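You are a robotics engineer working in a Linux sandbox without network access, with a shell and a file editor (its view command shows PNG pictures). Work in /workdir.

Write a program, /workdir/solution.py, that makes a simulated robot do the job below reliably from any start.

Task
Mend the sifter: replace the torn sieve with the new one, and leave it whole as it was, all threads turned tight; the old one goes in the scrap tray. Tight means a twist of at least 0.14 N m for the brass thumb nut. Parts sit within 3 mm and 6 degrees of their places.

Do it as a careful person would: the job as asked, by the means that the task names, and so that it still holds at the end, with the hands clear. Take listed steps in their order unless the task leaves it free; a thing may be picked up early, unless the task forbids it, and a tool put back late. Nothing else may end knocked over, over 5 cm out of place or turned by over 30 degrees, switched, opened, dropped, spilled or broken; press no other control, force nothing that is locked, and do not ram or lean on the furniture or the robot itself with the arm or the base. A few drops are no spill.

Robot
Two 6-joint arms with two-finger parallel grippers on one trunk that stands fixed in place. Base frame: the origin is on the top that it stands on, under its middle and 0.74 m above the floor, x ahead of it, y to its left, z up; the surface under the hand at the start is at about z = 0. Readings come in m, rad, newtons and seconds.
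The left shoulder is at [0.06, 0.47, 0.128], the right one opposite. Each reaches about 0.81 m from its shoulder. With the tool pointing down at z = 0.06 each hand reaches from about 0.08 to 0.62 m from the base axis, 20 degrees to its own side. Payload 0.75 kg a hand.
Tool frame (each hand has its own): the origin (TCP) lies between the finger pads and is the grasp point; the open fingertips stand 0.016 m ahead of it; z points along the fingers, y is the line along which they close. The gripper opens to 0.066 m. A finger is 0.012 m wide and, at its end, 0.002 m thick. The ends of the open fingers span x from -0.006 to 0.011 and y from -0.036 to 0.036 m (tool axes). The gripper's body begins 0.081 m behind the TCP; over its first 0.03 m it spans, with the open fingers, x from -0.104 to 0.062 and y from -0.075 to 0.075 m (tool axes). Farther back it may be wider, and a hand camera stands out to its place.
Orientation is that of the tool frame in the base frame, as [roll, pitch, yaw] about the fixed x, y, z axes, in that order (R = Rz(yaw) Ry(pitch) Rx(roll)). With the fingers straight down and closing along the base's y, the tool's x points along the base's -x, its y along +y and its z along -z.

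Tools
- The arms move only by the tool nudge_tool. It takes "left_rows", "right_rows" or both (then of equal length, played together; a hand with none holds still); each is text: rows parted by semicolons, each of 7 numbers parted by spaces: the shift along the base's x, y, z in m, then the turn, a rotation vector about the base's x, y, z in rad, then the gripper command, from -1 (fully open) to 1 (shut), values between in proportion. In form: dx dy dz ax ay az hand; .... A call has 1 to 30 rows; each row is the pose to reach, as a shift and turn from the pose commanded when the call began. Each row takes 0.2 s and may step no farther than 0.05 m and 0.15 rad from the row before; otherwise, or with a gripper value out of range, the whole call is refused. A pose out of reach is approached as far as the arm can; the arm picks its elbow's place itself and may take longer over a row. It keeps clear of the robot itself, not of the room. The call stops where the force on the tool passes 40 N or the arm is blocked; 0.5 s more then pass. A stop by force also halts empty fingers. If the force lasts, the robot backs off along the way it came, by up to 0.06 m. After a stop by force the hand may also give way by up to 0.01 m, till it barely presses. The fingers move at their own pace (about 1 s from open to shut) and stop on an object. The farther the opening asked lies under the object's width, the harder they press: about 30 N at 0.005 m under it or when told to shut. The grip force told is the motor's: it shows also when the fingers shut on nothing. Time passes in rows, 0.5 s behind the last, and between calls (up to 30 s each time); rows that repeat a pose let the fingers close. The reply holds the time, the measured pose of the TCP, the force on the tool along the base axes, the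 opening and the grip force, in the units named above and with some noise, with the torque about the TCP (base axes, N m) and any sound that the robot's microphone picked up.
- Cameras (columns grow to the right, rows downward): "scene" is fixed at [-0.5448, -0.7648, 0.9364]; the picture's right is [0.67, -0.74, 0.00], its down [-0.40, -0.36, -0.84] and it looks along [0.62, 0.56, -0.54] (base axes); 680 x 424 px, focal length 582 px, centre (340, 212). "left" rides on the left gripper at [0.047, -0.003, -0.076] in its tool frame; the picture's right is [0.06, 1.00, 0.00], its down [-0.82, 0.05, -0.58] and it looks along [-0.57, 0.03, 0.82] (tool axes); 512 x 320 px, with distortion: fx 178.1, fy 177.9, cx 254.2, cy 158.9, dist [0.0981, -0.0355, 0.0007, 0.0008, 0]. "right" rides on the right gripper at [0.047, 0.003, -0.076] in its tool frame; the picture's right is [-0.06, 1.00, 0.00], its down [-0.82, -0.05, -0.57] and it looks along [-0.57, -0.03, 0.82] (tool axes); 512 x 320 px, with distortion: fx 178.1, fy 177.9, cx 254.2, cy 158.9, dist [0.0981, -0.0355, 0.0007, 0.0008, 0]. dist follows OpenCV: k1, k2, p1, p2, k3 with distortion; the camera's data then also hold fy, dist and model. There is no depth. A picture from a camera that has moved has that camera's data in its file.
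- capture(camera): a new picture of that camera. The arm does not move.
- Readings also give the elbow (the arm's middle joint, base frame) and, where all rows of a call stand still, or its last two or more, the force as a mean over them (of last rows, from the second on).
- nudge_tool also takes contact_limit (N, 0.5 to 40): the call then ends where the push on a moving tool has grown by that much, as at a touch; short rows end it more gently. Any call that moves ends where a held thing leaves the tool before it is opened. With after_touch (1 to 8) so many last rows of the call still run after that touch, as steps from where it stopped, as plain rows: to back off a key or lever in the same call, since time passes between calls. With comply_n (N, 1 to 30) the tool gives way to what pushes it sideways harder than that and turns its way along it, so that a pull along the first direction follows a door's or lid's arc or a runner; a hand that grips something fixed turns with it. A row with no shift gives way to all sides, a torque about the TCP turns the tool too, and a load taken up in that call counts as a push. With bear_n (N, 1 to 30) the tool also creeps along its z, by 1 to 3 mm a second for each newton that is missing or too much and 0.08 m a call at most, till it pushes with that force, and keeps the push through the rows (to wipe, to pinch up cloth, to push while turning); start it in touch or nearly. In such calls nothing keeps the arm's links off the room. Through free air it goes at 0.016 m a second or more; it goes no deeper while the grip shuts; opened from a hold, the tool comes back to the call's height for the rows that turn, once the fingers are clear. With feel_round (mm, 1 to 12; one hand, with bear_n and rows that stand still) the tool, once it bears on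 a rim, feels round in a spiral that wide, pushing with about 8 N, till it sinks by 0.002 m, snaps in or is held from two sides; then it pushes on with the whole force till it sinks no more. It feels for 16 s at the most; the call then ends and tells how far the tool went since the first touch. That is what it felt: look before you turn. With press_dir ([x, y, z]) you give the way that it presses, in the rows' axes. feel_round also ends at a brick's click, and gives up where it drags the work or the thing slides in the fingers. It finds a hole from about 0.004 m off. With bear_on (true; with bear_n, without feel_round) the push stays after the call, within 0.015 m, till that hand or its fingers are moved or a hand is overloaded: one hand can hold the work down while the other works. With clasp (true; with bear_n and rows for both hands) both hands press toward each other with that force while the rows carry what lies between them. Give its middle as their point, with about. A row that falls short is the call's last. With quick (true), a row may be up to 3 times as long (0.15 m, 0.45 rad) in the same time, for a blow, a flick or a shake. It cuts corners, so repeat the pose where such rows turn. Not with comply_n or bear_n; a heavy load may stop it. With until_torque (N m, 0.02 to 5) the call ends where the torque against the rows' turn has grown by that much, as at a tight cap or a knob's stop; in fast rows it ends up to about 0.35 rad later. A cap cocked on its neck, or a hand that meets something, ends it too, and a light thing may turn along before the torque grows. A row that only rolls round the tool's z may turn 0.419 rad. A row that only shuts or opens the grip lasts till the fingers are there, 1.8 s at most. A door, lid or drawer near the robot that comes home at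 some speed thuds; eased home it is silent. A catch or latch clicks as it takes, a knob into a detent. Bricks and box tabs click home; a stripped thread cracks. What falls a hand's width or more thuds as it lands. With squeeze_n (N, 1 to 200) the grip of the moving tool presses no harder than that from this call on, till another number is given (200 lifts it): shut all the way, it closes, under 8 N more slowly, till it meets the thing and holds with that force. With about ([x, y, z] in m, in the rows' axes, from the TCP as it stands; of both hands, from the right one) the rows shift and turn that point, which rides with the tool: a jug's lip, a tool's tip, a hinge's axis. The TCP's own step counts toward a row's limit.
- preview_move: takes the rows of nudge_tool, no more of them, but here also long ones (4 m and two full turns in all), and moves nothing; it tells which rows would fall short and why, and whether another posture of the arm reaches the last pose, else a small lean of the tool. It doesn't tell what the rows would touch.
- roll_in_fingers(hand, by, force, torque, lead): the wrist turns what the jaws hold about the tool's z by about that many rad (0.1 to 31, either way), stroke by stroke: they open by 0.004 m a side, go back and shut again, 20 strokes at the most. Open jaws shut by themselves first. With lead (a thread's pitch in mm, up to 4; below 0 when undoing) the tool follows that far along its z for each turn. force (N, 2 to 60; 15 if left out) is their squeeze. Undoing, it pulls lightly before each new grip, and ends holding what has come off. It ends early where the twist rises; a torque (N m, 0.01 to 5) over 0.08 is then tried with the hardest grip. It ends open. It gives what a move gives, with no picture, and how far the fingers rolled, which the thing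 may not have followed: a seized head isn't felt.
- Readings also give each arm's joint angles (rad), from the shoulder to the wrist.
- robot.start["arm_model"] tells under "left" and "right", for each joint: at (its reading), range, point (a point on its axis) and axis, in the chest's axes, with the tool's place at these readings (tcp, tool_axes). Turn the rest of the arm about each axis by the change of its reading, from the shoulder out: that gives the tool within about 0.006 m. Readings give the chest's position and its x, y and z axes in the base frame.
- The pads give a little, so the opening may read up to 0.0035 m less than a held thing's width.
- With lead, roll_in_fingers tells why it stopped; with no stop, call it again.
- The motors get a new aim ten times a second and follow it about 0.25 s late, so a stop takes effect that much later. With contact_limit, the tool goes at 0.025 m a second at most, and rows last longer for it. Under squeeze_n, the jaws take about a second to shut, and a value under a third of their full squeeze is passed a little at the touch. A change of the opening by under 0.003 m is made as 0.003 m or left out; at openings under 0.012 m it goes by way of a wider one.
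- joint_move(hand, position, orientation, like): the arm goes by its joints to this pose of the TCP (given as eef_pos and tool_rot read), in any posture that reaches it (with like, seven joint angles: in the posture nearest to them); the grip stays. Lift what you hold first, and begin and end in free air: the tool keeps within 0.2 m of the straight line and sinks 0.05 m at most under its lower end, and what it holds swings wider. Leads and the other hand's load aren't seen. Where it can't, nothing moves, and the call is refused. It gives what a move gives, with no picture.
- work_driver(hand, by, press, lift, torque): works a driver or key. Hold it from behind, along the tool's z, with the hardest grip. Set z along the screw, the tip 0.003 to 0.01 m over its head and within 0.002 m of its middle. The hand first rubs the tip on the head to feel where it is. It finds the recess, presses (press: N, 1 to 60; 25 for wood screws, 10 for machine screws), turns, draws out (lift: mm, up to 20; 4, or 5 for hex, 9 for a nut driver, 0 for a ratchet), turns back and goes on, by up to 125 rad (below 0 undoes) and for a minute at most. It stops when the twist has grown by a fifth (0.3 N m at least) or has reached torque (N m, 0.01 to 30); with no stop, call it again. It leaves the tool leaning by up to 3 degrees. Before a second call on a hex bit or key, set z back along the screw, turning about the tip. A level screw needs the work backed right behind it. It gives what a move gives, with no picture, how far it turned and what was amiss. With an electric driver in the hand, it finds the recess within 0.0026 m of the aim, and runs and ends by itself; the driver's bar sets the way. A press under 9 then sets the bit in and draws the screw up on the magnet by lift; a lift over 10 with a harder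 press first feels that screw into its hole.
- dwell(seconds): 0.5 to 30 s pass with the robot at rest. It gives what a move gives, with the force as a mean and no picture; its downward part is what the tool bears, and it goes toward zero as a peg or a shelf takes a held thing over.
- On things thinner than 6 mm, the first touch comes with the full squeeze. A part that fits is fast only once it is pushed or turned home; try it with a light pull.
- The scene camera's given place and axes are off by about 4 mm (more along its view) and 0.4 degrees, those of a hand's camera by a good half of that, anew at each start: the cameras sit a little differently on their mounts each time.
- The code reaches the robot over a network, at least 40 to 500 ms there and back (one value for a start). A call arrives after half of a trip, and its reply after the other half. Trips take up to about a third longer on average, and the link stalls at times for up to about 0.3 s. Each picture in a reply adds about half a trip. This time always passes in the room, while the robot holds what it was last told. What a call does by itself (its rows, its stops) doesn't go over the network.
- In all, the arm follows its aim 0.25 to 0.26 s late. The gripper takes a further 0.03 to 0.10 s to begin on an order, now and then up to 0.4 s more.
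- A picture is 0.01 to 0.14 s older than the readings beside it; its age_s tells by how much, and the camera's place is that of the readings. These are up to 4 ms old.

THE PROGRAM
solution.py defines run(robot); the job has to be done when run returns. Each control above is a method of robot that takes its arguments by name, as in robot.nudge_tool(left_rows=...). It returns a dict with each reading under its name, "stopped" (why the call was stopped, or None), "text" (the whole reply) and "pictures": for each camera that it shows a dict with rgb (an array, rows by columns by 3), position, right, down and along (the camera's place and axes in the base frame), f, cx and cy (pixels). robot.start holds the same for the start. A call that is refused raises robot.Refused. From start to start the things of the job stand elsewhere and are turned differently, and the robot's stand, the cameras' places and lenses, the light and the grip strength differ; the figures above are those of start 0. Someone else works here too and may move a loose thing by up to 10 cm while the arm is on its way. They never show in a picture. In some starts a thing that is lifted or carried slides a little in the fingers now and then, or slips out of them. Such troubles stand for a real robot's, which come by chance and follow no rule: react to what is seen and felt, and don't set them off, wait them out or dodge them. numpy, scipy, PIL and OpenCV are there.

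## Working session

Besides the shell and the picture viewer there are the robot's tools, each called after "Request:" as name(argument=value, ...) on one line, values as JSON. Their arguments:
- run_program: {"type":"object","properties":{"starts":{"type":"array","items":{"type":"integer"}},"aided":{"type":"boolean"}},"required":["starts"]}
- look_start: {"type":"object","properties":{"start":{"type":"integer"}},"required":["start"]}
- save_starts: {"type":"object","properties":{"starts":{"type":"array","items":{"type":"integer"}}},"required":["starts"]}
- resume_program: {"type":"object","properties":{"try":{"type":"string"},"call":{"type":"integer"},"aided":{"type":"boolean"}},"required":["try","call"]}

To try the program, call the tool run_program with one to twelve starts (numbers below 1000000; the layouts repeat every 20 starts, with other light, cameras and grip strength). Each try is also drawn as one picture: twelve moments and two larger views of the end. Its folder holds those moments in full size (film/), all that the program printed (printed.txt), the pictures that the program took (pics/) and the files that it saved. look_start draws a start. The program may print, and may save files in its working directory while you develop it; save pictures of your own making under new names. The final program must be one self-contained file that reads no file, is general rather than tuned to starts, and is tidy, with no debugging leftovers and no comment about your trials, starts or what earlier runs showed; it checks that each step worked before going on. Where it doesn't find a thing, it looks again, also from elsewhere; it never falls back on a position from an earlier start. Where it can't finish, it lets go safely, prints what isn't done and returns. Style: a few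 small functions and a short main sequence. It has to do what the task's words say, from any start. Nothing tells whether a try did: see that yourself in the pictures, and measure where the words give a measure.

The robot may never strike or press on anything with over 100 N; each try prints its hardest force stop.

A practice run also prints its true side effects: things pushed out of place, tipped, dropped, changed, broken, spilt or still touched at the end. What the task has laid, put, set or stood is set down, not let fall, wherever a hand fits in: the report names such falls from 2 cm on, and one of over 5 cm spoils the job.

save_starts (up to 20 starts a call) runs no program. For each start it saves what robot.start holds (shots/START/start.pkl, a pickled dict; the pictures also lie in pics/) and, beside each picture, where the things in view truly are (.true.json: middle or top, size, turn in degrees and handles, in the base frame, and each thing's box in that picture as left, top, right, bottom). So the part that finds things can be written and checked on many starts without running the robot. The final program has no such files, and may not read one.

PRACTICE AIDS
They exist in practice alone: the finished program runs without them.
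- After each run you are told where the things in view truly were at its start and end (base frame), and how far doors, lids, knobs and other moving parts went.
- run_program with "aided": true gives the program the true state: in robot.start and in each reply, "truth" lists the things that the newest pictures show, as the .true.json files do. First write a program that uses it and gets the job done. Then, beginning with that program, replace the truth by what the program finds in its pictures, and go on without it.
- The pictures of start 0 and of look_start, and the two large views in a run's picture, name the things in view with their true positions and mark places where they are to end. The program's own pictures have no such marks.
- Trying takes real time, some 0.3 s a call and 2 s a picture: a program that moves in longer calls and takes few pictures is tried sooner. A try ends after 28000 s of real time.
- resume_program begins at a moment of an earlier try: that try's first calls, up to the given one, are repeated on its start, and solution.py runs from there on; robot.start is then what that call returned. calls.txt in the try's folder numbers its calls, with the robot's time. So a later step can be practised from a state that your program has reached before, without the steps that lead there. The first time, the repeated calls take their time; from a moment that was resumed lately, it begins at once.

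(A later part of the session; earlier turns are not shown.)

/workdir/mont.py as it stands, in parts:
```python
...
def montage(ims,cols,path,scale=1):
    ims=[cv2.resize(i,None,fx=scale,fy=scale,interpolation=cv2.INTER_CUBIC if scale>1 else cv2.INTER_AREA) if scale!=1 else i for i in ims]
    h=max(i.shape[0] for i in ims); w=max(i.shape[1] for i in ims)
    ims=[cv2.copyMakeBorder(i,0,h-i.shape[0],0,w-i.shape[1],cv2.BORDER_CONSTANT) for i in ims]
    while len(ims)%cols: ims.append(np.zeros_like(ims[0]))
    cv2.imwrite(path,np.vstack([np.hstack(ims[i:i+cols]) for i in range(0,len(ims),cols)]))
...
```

View /workdir/tmp/a.png

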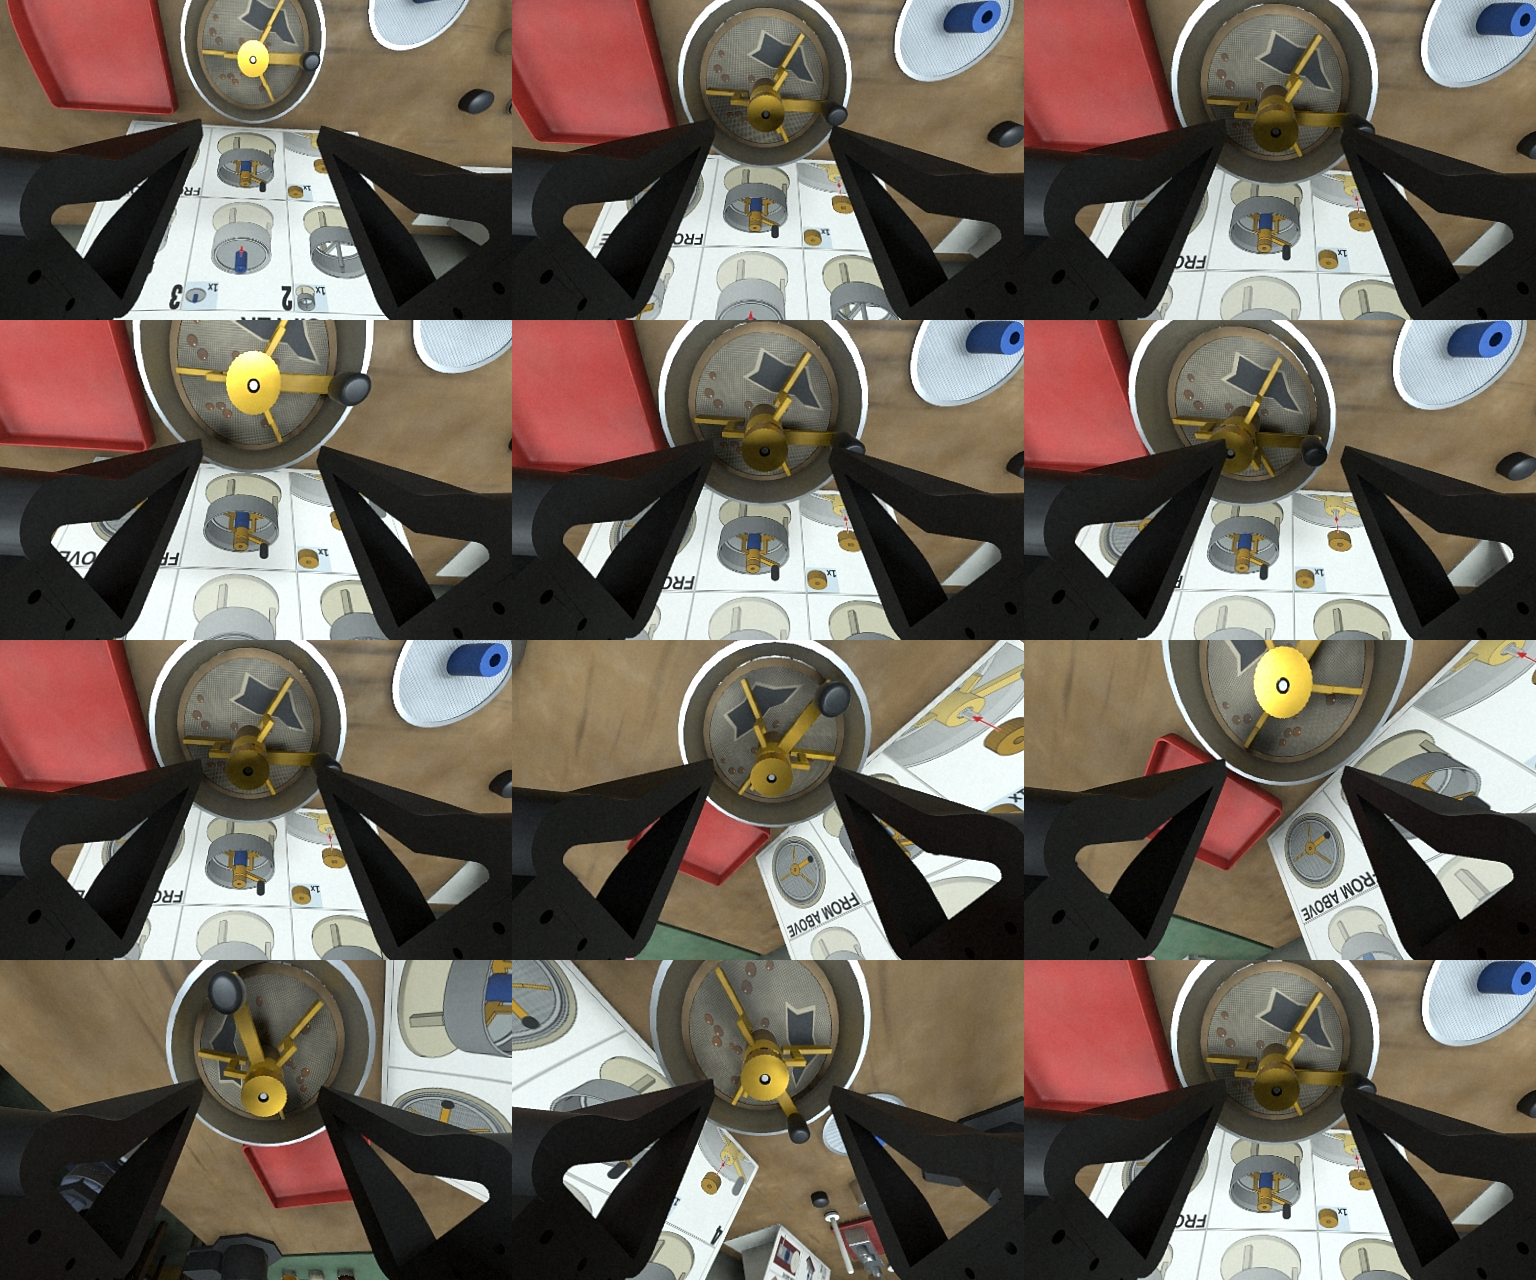

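View /workdir/tmp/b.png

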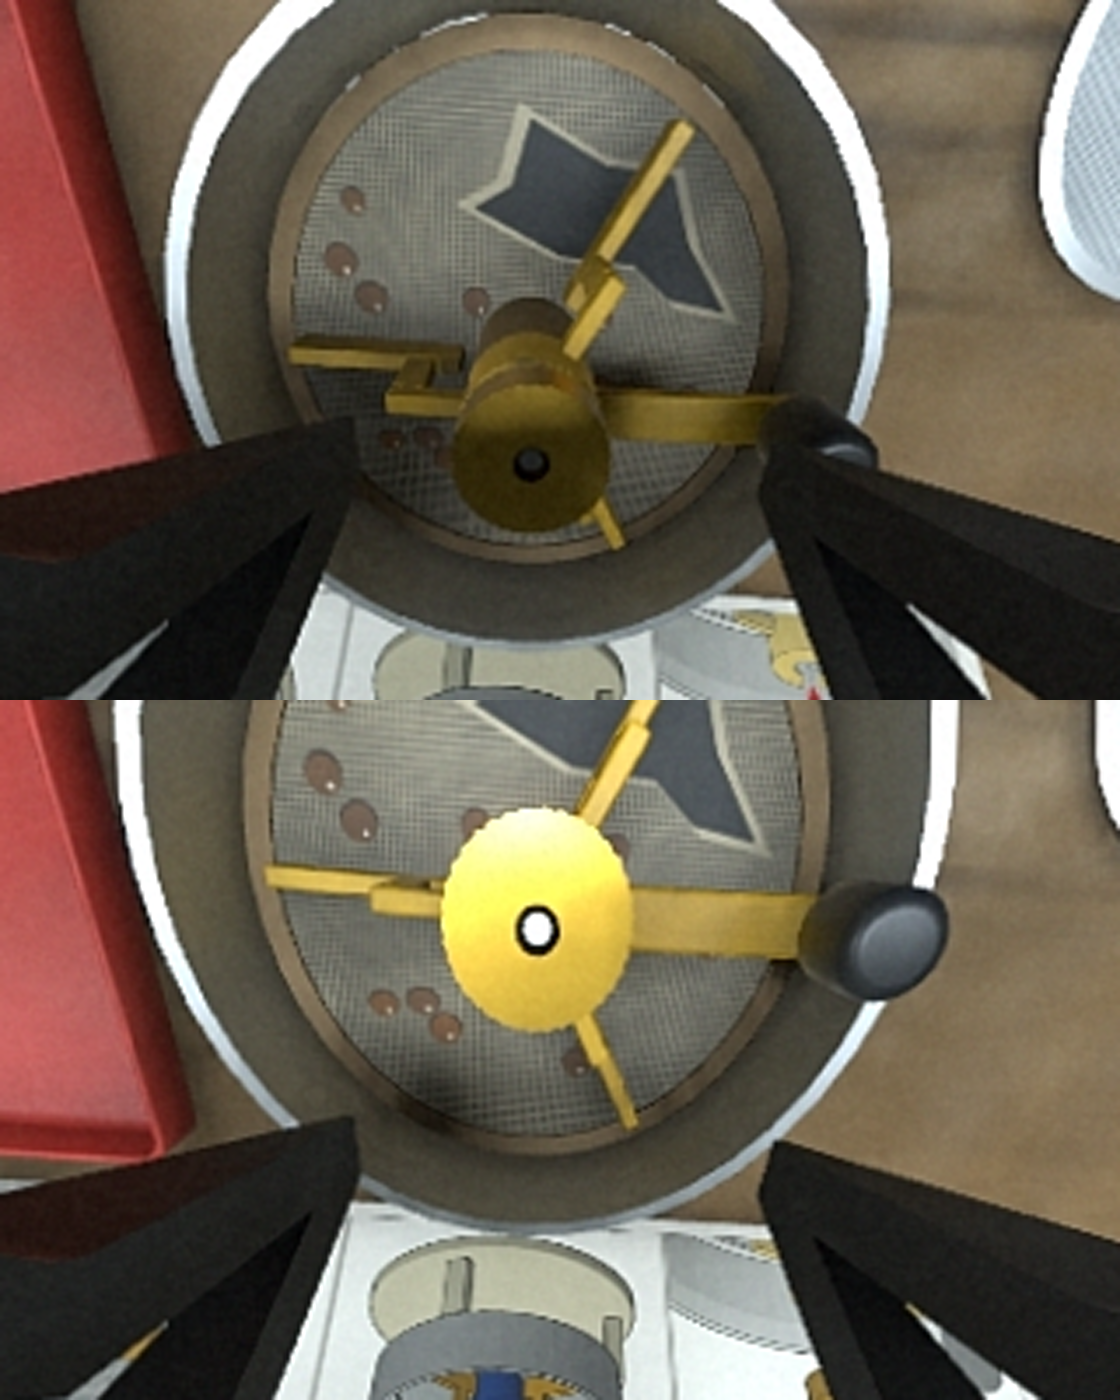

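```bash
cd /workdir; cat > vis.py <<'EOF'
import numpy as np, cv2
from scipy.spatial.transform import Rotation as Rot
from scipy.optimize import least_squares
from scipy.ndimage import map_coordinates
class View:
    def __init__(s,pic):
        s.rgb=np.asarray(pic['rgb']); s.p=np.array(pic['position'],float)
        s.R=Rot.from_matrix(np.array([pic['right'],pic['down'],pic['along']]).T).as_matrix()
        s.f=np.array([pic['f'],pic.get('fy',pic['f'])]); s.c=np.array([pic['cx'],pic['cy']])
        s.k=np.array(pic.get('dist',np.zeros(5)),float)
        s.img=cv2.GaussianBlur(s.rgb.astype(np.float32),(0,0),0.7)
    def proj(s,P,p=None,R=None):
        Q=(P-(s.p if p is None else p))@(s.R if R is None else R)
        z=np.maximum(Q[...,2],1e-3); x=Q[...,0]/z; y=Q[...,1]/z; r=np.minimum(x*x+y*y,2.6)
        k1,k2,p1,p2,k3=s.k; g=1+r*(k1+r*(k2+r*k3))
        return np.stack([x*g+2*p1*x*y+p2*(r+2*x*x),y*g+p1*(r+2*y*y)+2*p2*x*y],-1)*s.f+s.c
    def sample(s,uv,img=None):
        img=s.img if img is None else img
        sh=uv.shape[:-1]; m=(uv-OFF).reshape(-1,uv.shape[-2],2).astype(np.float32)
        o=cv2.remap(img,m,None,cv2.INTER_LINEAR,borderMode=cv2.BORDER_REPLICATE)
        return o.reshape(sh+img.shape[2:])
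    def top(s,c,z,half,res):
        g=np.arange(-half,half+res/2,res); X,Y=np.meshgrid(c[0]+g,c[1]+g,indexing='ij')
        uv=s.proj(np.stack([X,Y,np.full_like(X,z)],-1))
        ok=(uv[...,0]>1)&(uv[...,1]>1)&(uv[...,0]<s.rgb.shape[1]-2)&(uv[...,1]<s.rgb.shape[0]-2)
        return s.sample(uv),ok,g
OFF=0.0
def circ(c,r,z,n=120):
    a=np.arange(n)*2*np.pi/n
    return np.stack([c[0]+r*np.cos(a),c[1]+r*np.sin(a),np.full(n,z)],-1)
def draw(v,curves,sc=2,pts=None):
    im=cv2.resize(v.rgb[...,::-1],None,fx=sc,fy=sc,interpolation=cv2.INTER_CUBIC)
    for P in curves:
        for u in v.proj(P): cv2.circle(im,tuple(np.round(((u-OFF+.5)*sc-.5)*16).astype(int).tolist()),12,(0,255,0),-1,cv2.LINE_AA,4)
    if pts is not None:
        for u in pts: cv2.circle(im,tuple(np.round(((u-OFF+.5)*sc-.5)*16).astype(int).tolist()),12,(0,0,255),-1,cv2.LINE_AA,4)
    return im
EOF
python3 -c "
import pickle,mont,json
from vis import *
ims=[]
for i in (3,12,10,17):
    d=pickle.load(open(f'shots/{i}/start.pkl','rb')); v=View(d['pictures']['scene'])
    t=[x for x in json.load(open(f'shots/{i}/pics/000_scene.true.json'))['things'] if x['name']=='sifter stand'][0]; c=t['centre']
    im=draw(v,[circ(c,.082,0,60),circ(c,.074,.11,60),circ(c,.074,.06,60),circ(c,.014,.139,20)],5)
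    u=(v.proj(np.array(c))*5).astype(int)
    ims.append(im[max(0,u[1]-330):u[1]+330,u[0]-330:u[0]+330])
mont.montage(ims,2,'tmp/a.png')
"
```

```text
(no output)
```

View /workdir/tmp/a.png

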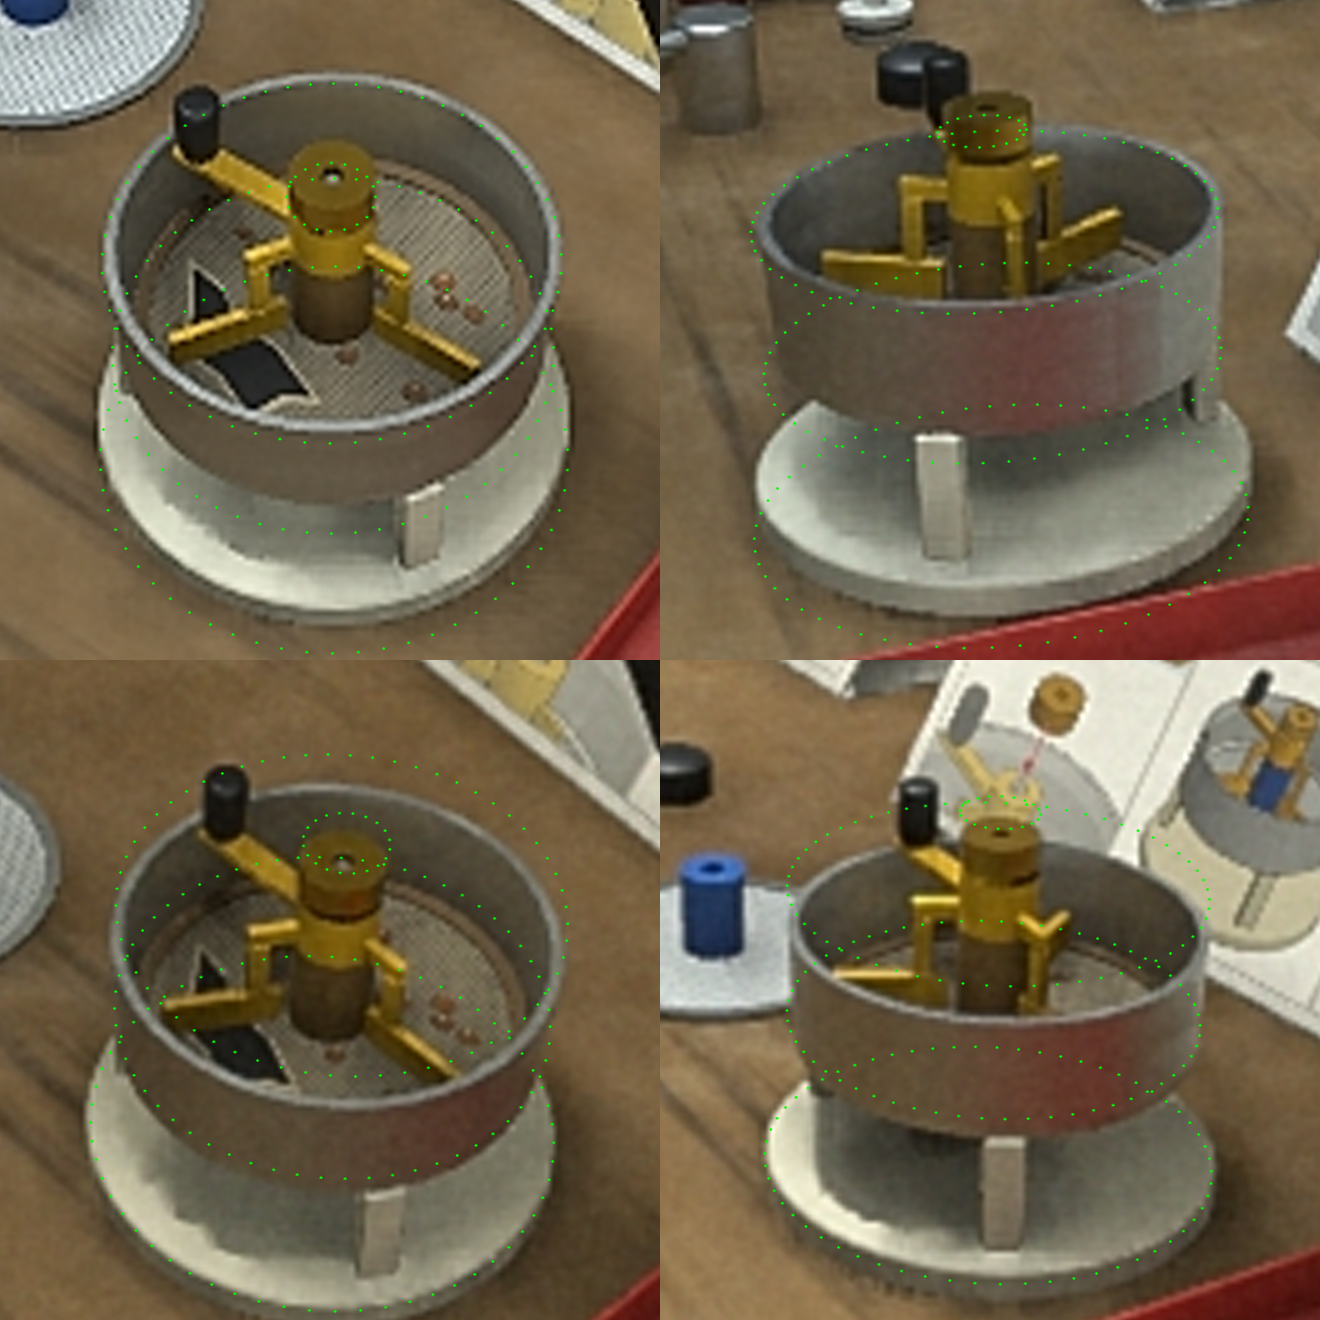

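```bash
cd /workdir; cat >> vis.py <<'EOF'
def finger_mask(v):
    g=v.img.max(2); m=(g<38).astype(np.uint8)
    m=cv2.morphologyEx(m,cv2.MORPH_OPEN,np.ones((3,3),np.uint8))
    n,l=cv2.connectedComponents(m); keep=set(l[200:,:].ravel())-{0}
    return cv2.dilate(np.isin(l,list(keep)).astype(np.uint8),np.ones((5,5),np.uint8))
def edges(v,P,Pout,w,pol,img=None,thr=4):
    """P model points, Pout points a little outward. returns uv of edges, normals, ok"""
    u=v.proj(P); t=np.roll(u,-1,0)-np.roll(u,1,0); n=np.stack([t[:,1],-t[:,0]],1); n/=np.linalg.norm(n,axis=1)[:,None]+1e-9
    n*=np.sign(np.sum(n*(v.proj(Pout)-u),1))[:,None]
    s=np.arange(-w-1,w+1.01,0.25)
    S=u[:,None]+n[:,None]*s[None,:,None]
    I=v.sample(S,img)
    if I.ndim==2: I=I[...,None]
    G=I[:,4:]-I[:,:-4]; s=s[2:-2]
    g=np.linalg.norm(G,axis=2)/np.sqrt(I.shape[2]) if pol==0 else pol*G.mean(2)
    k=np.argmax(g[:,1:-1]*(1-0.3*(s[1:-1]/w)**2),1)+1; i=np.arange(len(u))
    gk=g[i,k]
    win=(np.abs(s[None]-s[k][:,None])<=1.26)*np.maximum(g-0.6*gk[:,None],0)
    d=(win*s).sum(1)/(win.sum(1)+1e-9)
    e=u+n*d[:,None]
    H,W=v.rgb.shape[:2]
    ok=(gk>thr)&(k>1)&(k<len(s)-2)&(e[:,0]>2)&(e[:,1]>2)&(e[:,0]<W-3)&(e[:,1]<H-3)
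    ok&=v.mask[np.clip(e[:,1].astype(int),0,H-1),np.clip(e[:,0].astype(int),0,W-1)]==0
    return e,n,ok
EOF
cat > fit1.py <<'EOF'
import pickle,mont,sys
from vis import *
L=pickle.load(open('runs/003_start0/log.pkl','rb'))
c=np.array([.315,.09])
V=[View(x[1]['pictures']['left']) for x in L]
geo=dict(ri=.069,ro=.073,z=.105,rs=.0605,zs=.067)
def model(g): return [(g['ri'],g['z'],1),(g['ro'],g['z'],0),(.014,.139,0),(g['rs'],g['zs'],0)]
for v in V:
    v.mask=finger_mask(v); v.p0=v.p.copy(); v.R0=v.R.copy()
    # coarse
    T,ok,g=v.top(c,.105,.11,.001); T=T.mean(2)
    r=np.hypot(*np.mgrid[-80:81,-80:81])
    best=None
    for rr in (68,70,72,74):
        K=np.exp(-(r-rr)**2/4)-np.exp(-(r-rr+5)**2/4); K-=K.mean()
        S=cv2.filter2D(np.log(T+20),-1,K.astype(np.float32))[80:-80,80:-80]
        if best is None or S.max()>best[0]: best=(S.max(),np.unravel_index(S.argmax(),S.shape),rr)
    d=g[80:][list(best[1])]; v.p[:2]-=d
    v.x=np.r_[v.p-v.p0,0,0]
def setp(v,x): v.p=v.p0+x[:3]; v.R=Rot.from_rotvec([x[3],x[4],0]).as_matrix()@v.R0
def meas(v,w,k=4):
    v.m=[edges(v,circ(c,r,z),circ(c,r+.001,z),w,pol) for r,z,pol in model(geo)[:k]]
def res(v,x,g):
    setp(v,x)
    return np.concatenate([np.sum((v.proj(circ(c,r,z))-e)*n,1)[ok]*(0.5 if r<.02 else 1) for (r,z,_),(e,n,ok) in zip(model(g),v.m)])
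for v in V:
    for w,k in ((7,1),(5,1),(3,1),(2,2),(4,3),(3,4),(2,4)):
        meas(v,w,k); v.x=least_squares(lambda x:np.r_[res(v,x,geo),x[3:]*20],v.x,loss='soft_l1',f_scale=.3,x_scale=[.01]*3+[.1]*2).x; setp(v,v.x)
keys=['ri','ro','z','rs']
for it in range(4):
    for v in V: meas(v,2)
    def f(X):
        g=dict(geo,**dict(zip(keys,X)))
        return np.concatenate([res(v,X[len(keys)+5*i:][:5],g) for i,v in enumerate(V)])
    X=least_squares(f,np.r_[[geo[k] for k in keys],np.concatenate([v.x for v in V])],loss='cauchy',f_scale=.3,x_scale=.01,max_nfev=15).x
    geo.update(zip(keys,X))
    for i,v in enumerate(V): v.x=X[len(keys)+5*i:][:5]; setp(v,v.x)
    print({k:round(float(x),5) for k,x in geo.items()},np.median(np.abs(f(X))))
for v,l in zip(V,L):
    tcp=np.array(l[0]['left_eef_pos']); t2=v.p+v.R@v.R0.T@(tcp-v.p0)
    print(np.round(tcp,4),'dcam',np.round(v.x[:3]*1e3,1),'dtcp',np.round((t2-tcp)*1e3,1),'rot',np.round(np.degrees(v.x[3:]),2),l[0]['left_joint angles'])
mont.montage([draw(v,[circ(c,r,z,60) for r,z,_ in model(geo)],2)[:420,260:800] for v in V[::2]],3,'tmp/a.png')
EOF
time python3 fit1.py
```

```text
{'ri': 0.06984, 'ro': 0.07356, 'z': 0.10474, 'rs': 0.06047, 'zs': 0.067} 0.13091452468554793
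{'ri': 0.06991, 'ro': 0.07364, 'z': 0.10463, 'rs': 0.06044, 'zs': 0.067} 0.12634546336386843
{'ri': 0.06992, 'ro': 0.07366, 'z': 0.1046, 'rs': 0.06043, 'zs': 0.067} 0.12453471013022047
{'ri': 0.06991, 'ro': 0.07364, 'z': 0.10463, 'rs': 0.06043, 'zs': 0.067} 0.12351394027996765
[0.3447 0.0931 0.2484] dcam [2.3 0.5 1.7] dtcp [-0.4  0.6  0.1] rot [0.03 1.98] [0.925, 0.443, 0.0, 0.874, -0.002, 1.827, 0.922]
[0.3157 0.0892 0.1914] dcam [2.  0.4 1.9] dtcp [-0.7  0.7  0.3] rot [0.2  2.02] [0.981, 0.361, 0.0, 1.197, -0.002, 1.599, 0.979]
[0.3142 0.0908 0.1629] dcam [1.9 1.1 1.8] dtcp [-0.7  1.3  0.3] rot [0.16 1.94] [0.981, 0.354, 0.0, 1.304, -0.002, 1.496, 0.981]
[0.3488 0.0929 0.1665] dcam [ -2.1 -37.8  -7.8] dtcp [ -3.2 -20.5  -5.5] rot [13.25  0.84] [0.918, 0.419, 0.0, 1.19, -0.003, 1.536, 0.923]
[0.3156 0.0904 0.1613] dcam [2.1 0.9 1.9] dtcp [-0.5  1.2  0.3] rot [0.21 1.97] [0.979, 0.361, 0.0, 1.3, -0.002, 1.496, 0.977]
[0.3115 0.1188 0.1643] dcam [1.9 0.4 1.9] dtcp [-0.7  0.6  0.3] rot [0.15 1.97] [0.951, 0.267, 0.0, 1.431, -0.003, 1.454, 0.953]
[0.3119 0.094  0.1681] dcam [2.  0.8 1.6] dtcp [-0.6  1.   0.1] rot [0.16 1.91] [0.983, 0.332, 0.0, 1.321, -0.003, 1.492, 0.979]
[0.3113 0.0927 0.1677] dcam [-0.3  3.4  1.5] dtcp [-2.9  3.6  0.5] rot [0.12 1.92] [0.979, 0.339, 0.0, 1.312, 0.01, 1.499, -0.016]
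[0.3411 0.053  0.1657] dcam [0.4 3.7 1.4] dtcp [-2.2  3.8  0.5] rot [0.11 1.93] [0.972, 0.539, 0.0, 0.997, 0.012, 1.618, -0.028]
[0.3152 0.0897 0.1607] dcam [0.8 6.8 0.1] dtcp [-1.7  6.9  0.6] rot [0.13 1.92] [0.972, 0.38, 0.0, 1.271, 0.016, 1.529, -1.021]
[0.3152 0.0947 0.1616] dcam [5.4 1.  0.7] dtcp [2.8 1.3 0.2] rot [0.25 1.95] [0.983, 0.36, 0.0, 1.302, -0.017, 1.511, 1.981]
[0.315  0.0904 0.1622] dcam [1.8 0.9 1.9] dtcp [-0.8  1.2  0.4] rot [0.16 1.96] [0.983, 0.358, 0.0, 1.302, -0.009, 1.494, 0.986]
real	0m8.631s
user	0m13.658s
sys	0m0.140s
```

View /workdir/tmp/a.png

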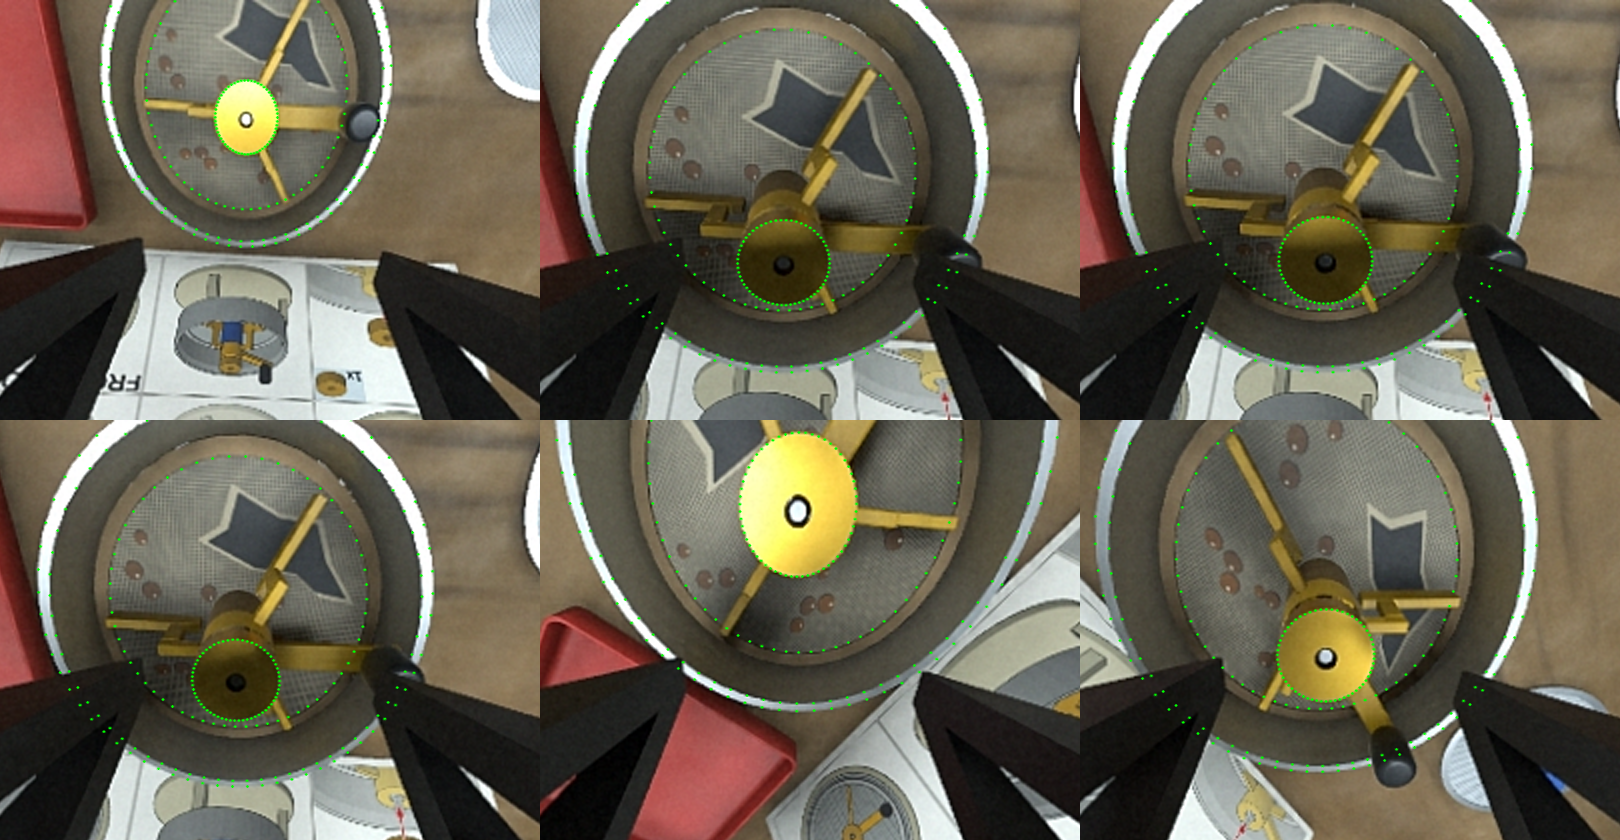

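```bash
cd /workdir; cat > kin.py <<'EOF'
import numpy as np
from scipy.spatial.transform import Rotation as Rot
JO=[0,1,3,4,5,6]
class Kin:
    def __init__(s,start,h):
        m=start['arm_model'][h]; o=np.array(start['chest position'])
        s.at=np.array(m['at'])[JO]; s.pt=np.array(m['point'])[JO]+o; s.ax=np.array(m['axis'])[JO]; s.ax/=np.linalg.norm(s.ax,axis=1)[:,None]
        s.tcp=np.array(m['tcp'])+o; s.R=Rot.from_matrix(np.array(m['tool_axes']).T)
    def fk(s,q):
        R=Rot.identity(); t=np.zeros(3); A=[];P=[]
        for a,p,d in zip(s.ax,s.pt,q-s.at):
            a=R.apply(a); p=R.apply(p)+t; A.append(a);P.append(p)
            T=Rot.from_rotvec(a*d); R=T*R; t=T.apply(t-p)+p
        x=R.apply(s.tcp)+t; A=np.array(A)
        return x,R*s.R,np.vstack([np.cross(A,x-np.array(P)).T,A.T])
    def ik(s,p,R,q):
        q=np.array(q,float)
        for _ in range(20):
            x,Q,J=s.fk(q); d=np.linalg.solve(J,np.r_[p-x,(R*Q.inv()).as_rotvec()]); q+=np.clip(d,-.3,.3)
            if np.abs(d).max()<1e-6: break
        return q
EOF
cat > solution.py <<'EOF'
import numpy as np, pickle, os, sys, time
sys.path.insert(0,'/workdir')
from kin import *
LOG=[]
def rows(dp,dr,g,step=0.03,n=None):
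    n=n or int(max(1,np.ceil(np.linalg.norm(dp)/step),np.ceil(np.linalg.norm(dr)/0.12)))
    return ';'.join(' '.join('%.5f'%v for v in [*(np.array(dp)*k/n),*(np.array(dr)*k/n),g]) for k in range(1,n+1))
def pose(r,h): return np.array(r[h+'_eef_pos']),Rot.from_euler('xyz',r[h+'_tool_rot'])
def run(robot):
    r=robot.start
    st=[t for t in r['truth'] if t['name']=='sifter stand'][0]['centre']
    h='left' if st[1]>0 else 'right'
    K=Kin(r,h)
    p,R=pose(r,h)
    D=Rot.from_euler('xyz',[np.pi,0,np.pi])
    q0=K.ik(np.array([st[0],st[1],0.2]),D,K.at)
    rng=np.random.default_rng(0)
    seq=[0]+list(np.arange(1,11)*.004)+list(.04-np.arange(1,21)*.004)+list(-.04+np.arange(1,16)*.004)
    seq=[np.full(6,s)*[1,1,-1,1,1,1] for s in seq]+[rng.normal(0,.02,6) for _ in range(30)]
    for d in seq:
        q,Q,_=K.fk(q0+d)
        r=robot.nudge_tool(**{h+'_rows':rows(q-p,(Q*R.inv()).as_rotvec(),-1)})
        p,R=q,Q
        r2=robot.dwell(seconds=1.0)
        LOG.append((q0+d,r,r2))
    pickle.dump((h,robot.start,LOG),open('log.pkl','wb'))
EOF
```

```text
(no output)
```

Request:
run_program(starts=[2,3], aided=true)

```text
start 2: the program ran to its end; ended at 221 s after 152 calls; force stops 0; side effects: none; picture: runs/004_start2/film.png
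truly, at the start (base frame, m): new sieve middle [0.265, 0.253, 0.02], turned 15.0 degrees; yellow sweeper middle [0.315, 0.042, 0.104], turned -90.0 degrees; brass thumb nut middle [0.315, 0.04, 0.132], turned -90.0 degrees; torn sieve middle [0.315, 0.04, 0.084], turned -90.0 degrees; scrap tray top [0.32, -0.18, 0.004], turned -90.0 degrees; sifter stand middle [0.315, 0.04, 0.068], turned -90.0 degrees; scrap tray middle [0.32, -0.18, 0.015], turned -90.0 degrees; filling nozzle middle [0.261, 0.404, 0.025], turned -65.0 degrees; black push cap middle [0.375, 0.415, 0.011], turned -90.0 degrees; pump barrel middle [0.255, 0.5, 0.043], turned -90.0 degrees; white piston middle [0.375, 0.5, 0.059], turned -90.0 degrees; leaflet middle [0.608, -0.05, 0.133], turned -90.0 degrees
truly, at the end (base frame, m): new sieve middle [0.265, 0.253, 0.02], turned 15.0 degrees; yellow sweeper middle [0.315, 0.042, 0.104], turned -90.0 degrees; brass thumb nut middle [0.315, 0.04, 0.132], turned -90.0 degrees; torn sieve middle [0.315, 0.04, 0.084], turned -90.0 degrees; scrap tray top [0.32, -0.18, 0.004], turned -90.0 degrees; sifter stand middle [0.315, 0.04, 0.068], turned -90.0 degrees; scrap tray middle [0.32, -0.18, 0.015], turned -90.0 degrees; leaflet middle [0.608, -0.05, 0.133], turned -90.0 degrees; filling nozzle middle [0.261, 0.404, 0.025], turned -65.0 degrees; black push cap middle [0.375, 0.415, 0.011], turned -90.0 degrees

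start 3: the program ran to its end; ended at 185 s after 152 calls; force stops 0; side effects: none; picture: runs/004_start3/film.png
truly, at the start (base frame, m): new sieve middle [0.408, 0.204, 0.02], turned -111.0 degrees; yellow sweeper middle [0.315, -0.008, 0.104], turned -90.0 degrees; brass thumb nut middle [0.315, -0.01, 0.132], turned -90.0 degrees; torn sieve middle [0.315, -0.01, 0.084], turned -90.0 degrees; scrap tray top [0.32, -0.23, 0.004], turned -90.0 degrees; scrap tray middle [0.32, -0.23, 0.015], turned -90.0 degrees; sifter stand middle [0.315, -0.01, 0.068], turned -90.0 degrees; leaflet middle [0.595, -0.142, 0.133], turned -96.0 degrees; filling nozzle middle [0.261, 0.354, 0.025], turned -65.0 degrees; black push cap middle [0.375, 0.365, 0.011], turned -90.0 degrees; pump barrel middle [0.255, 0.45, 0.043], turned -90.0 degrees; white piston middle [0.375, 0.45, 0.059], turned -90.0 degrees
truly, at the end (base frame, m): new sieve middle [0.408, 0.204, 0.02], turned -111.0 degrees; yellow sweeper middle [0.315, -0.008, 0.104], turned -90.0 degrees; brass thumb nut middle [0.315, -0.01, 0.132], turned -90.0 degrees; torn sieve middle [0.315, -0.01, 0.084], turned -90.0 degrees; scrap tray top [0.32, -0.23, 0.004], turned -90.0 degrees; sifter stand middle [0.315, -0.01, 0.068], turned -90.0 degrees; scrap tray middle [0.32, -0.23, 0.015], turned -90.0 degrees; leaflet middle [0.595, -0.142, 0.133], turned -96.0 degrees; filling nozzle middle [0.261, 0.354, 0.025], turned -65.0 degrees; black push cap middle [0.375, 0.365, 0.011], turned -90.0 degrees; pump barrel middle [0.255, 0.45, 0.043], turned -90.0 degrees; white piston middle [0.375, 0.45, 0.059], turned -90.0 degrees
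```

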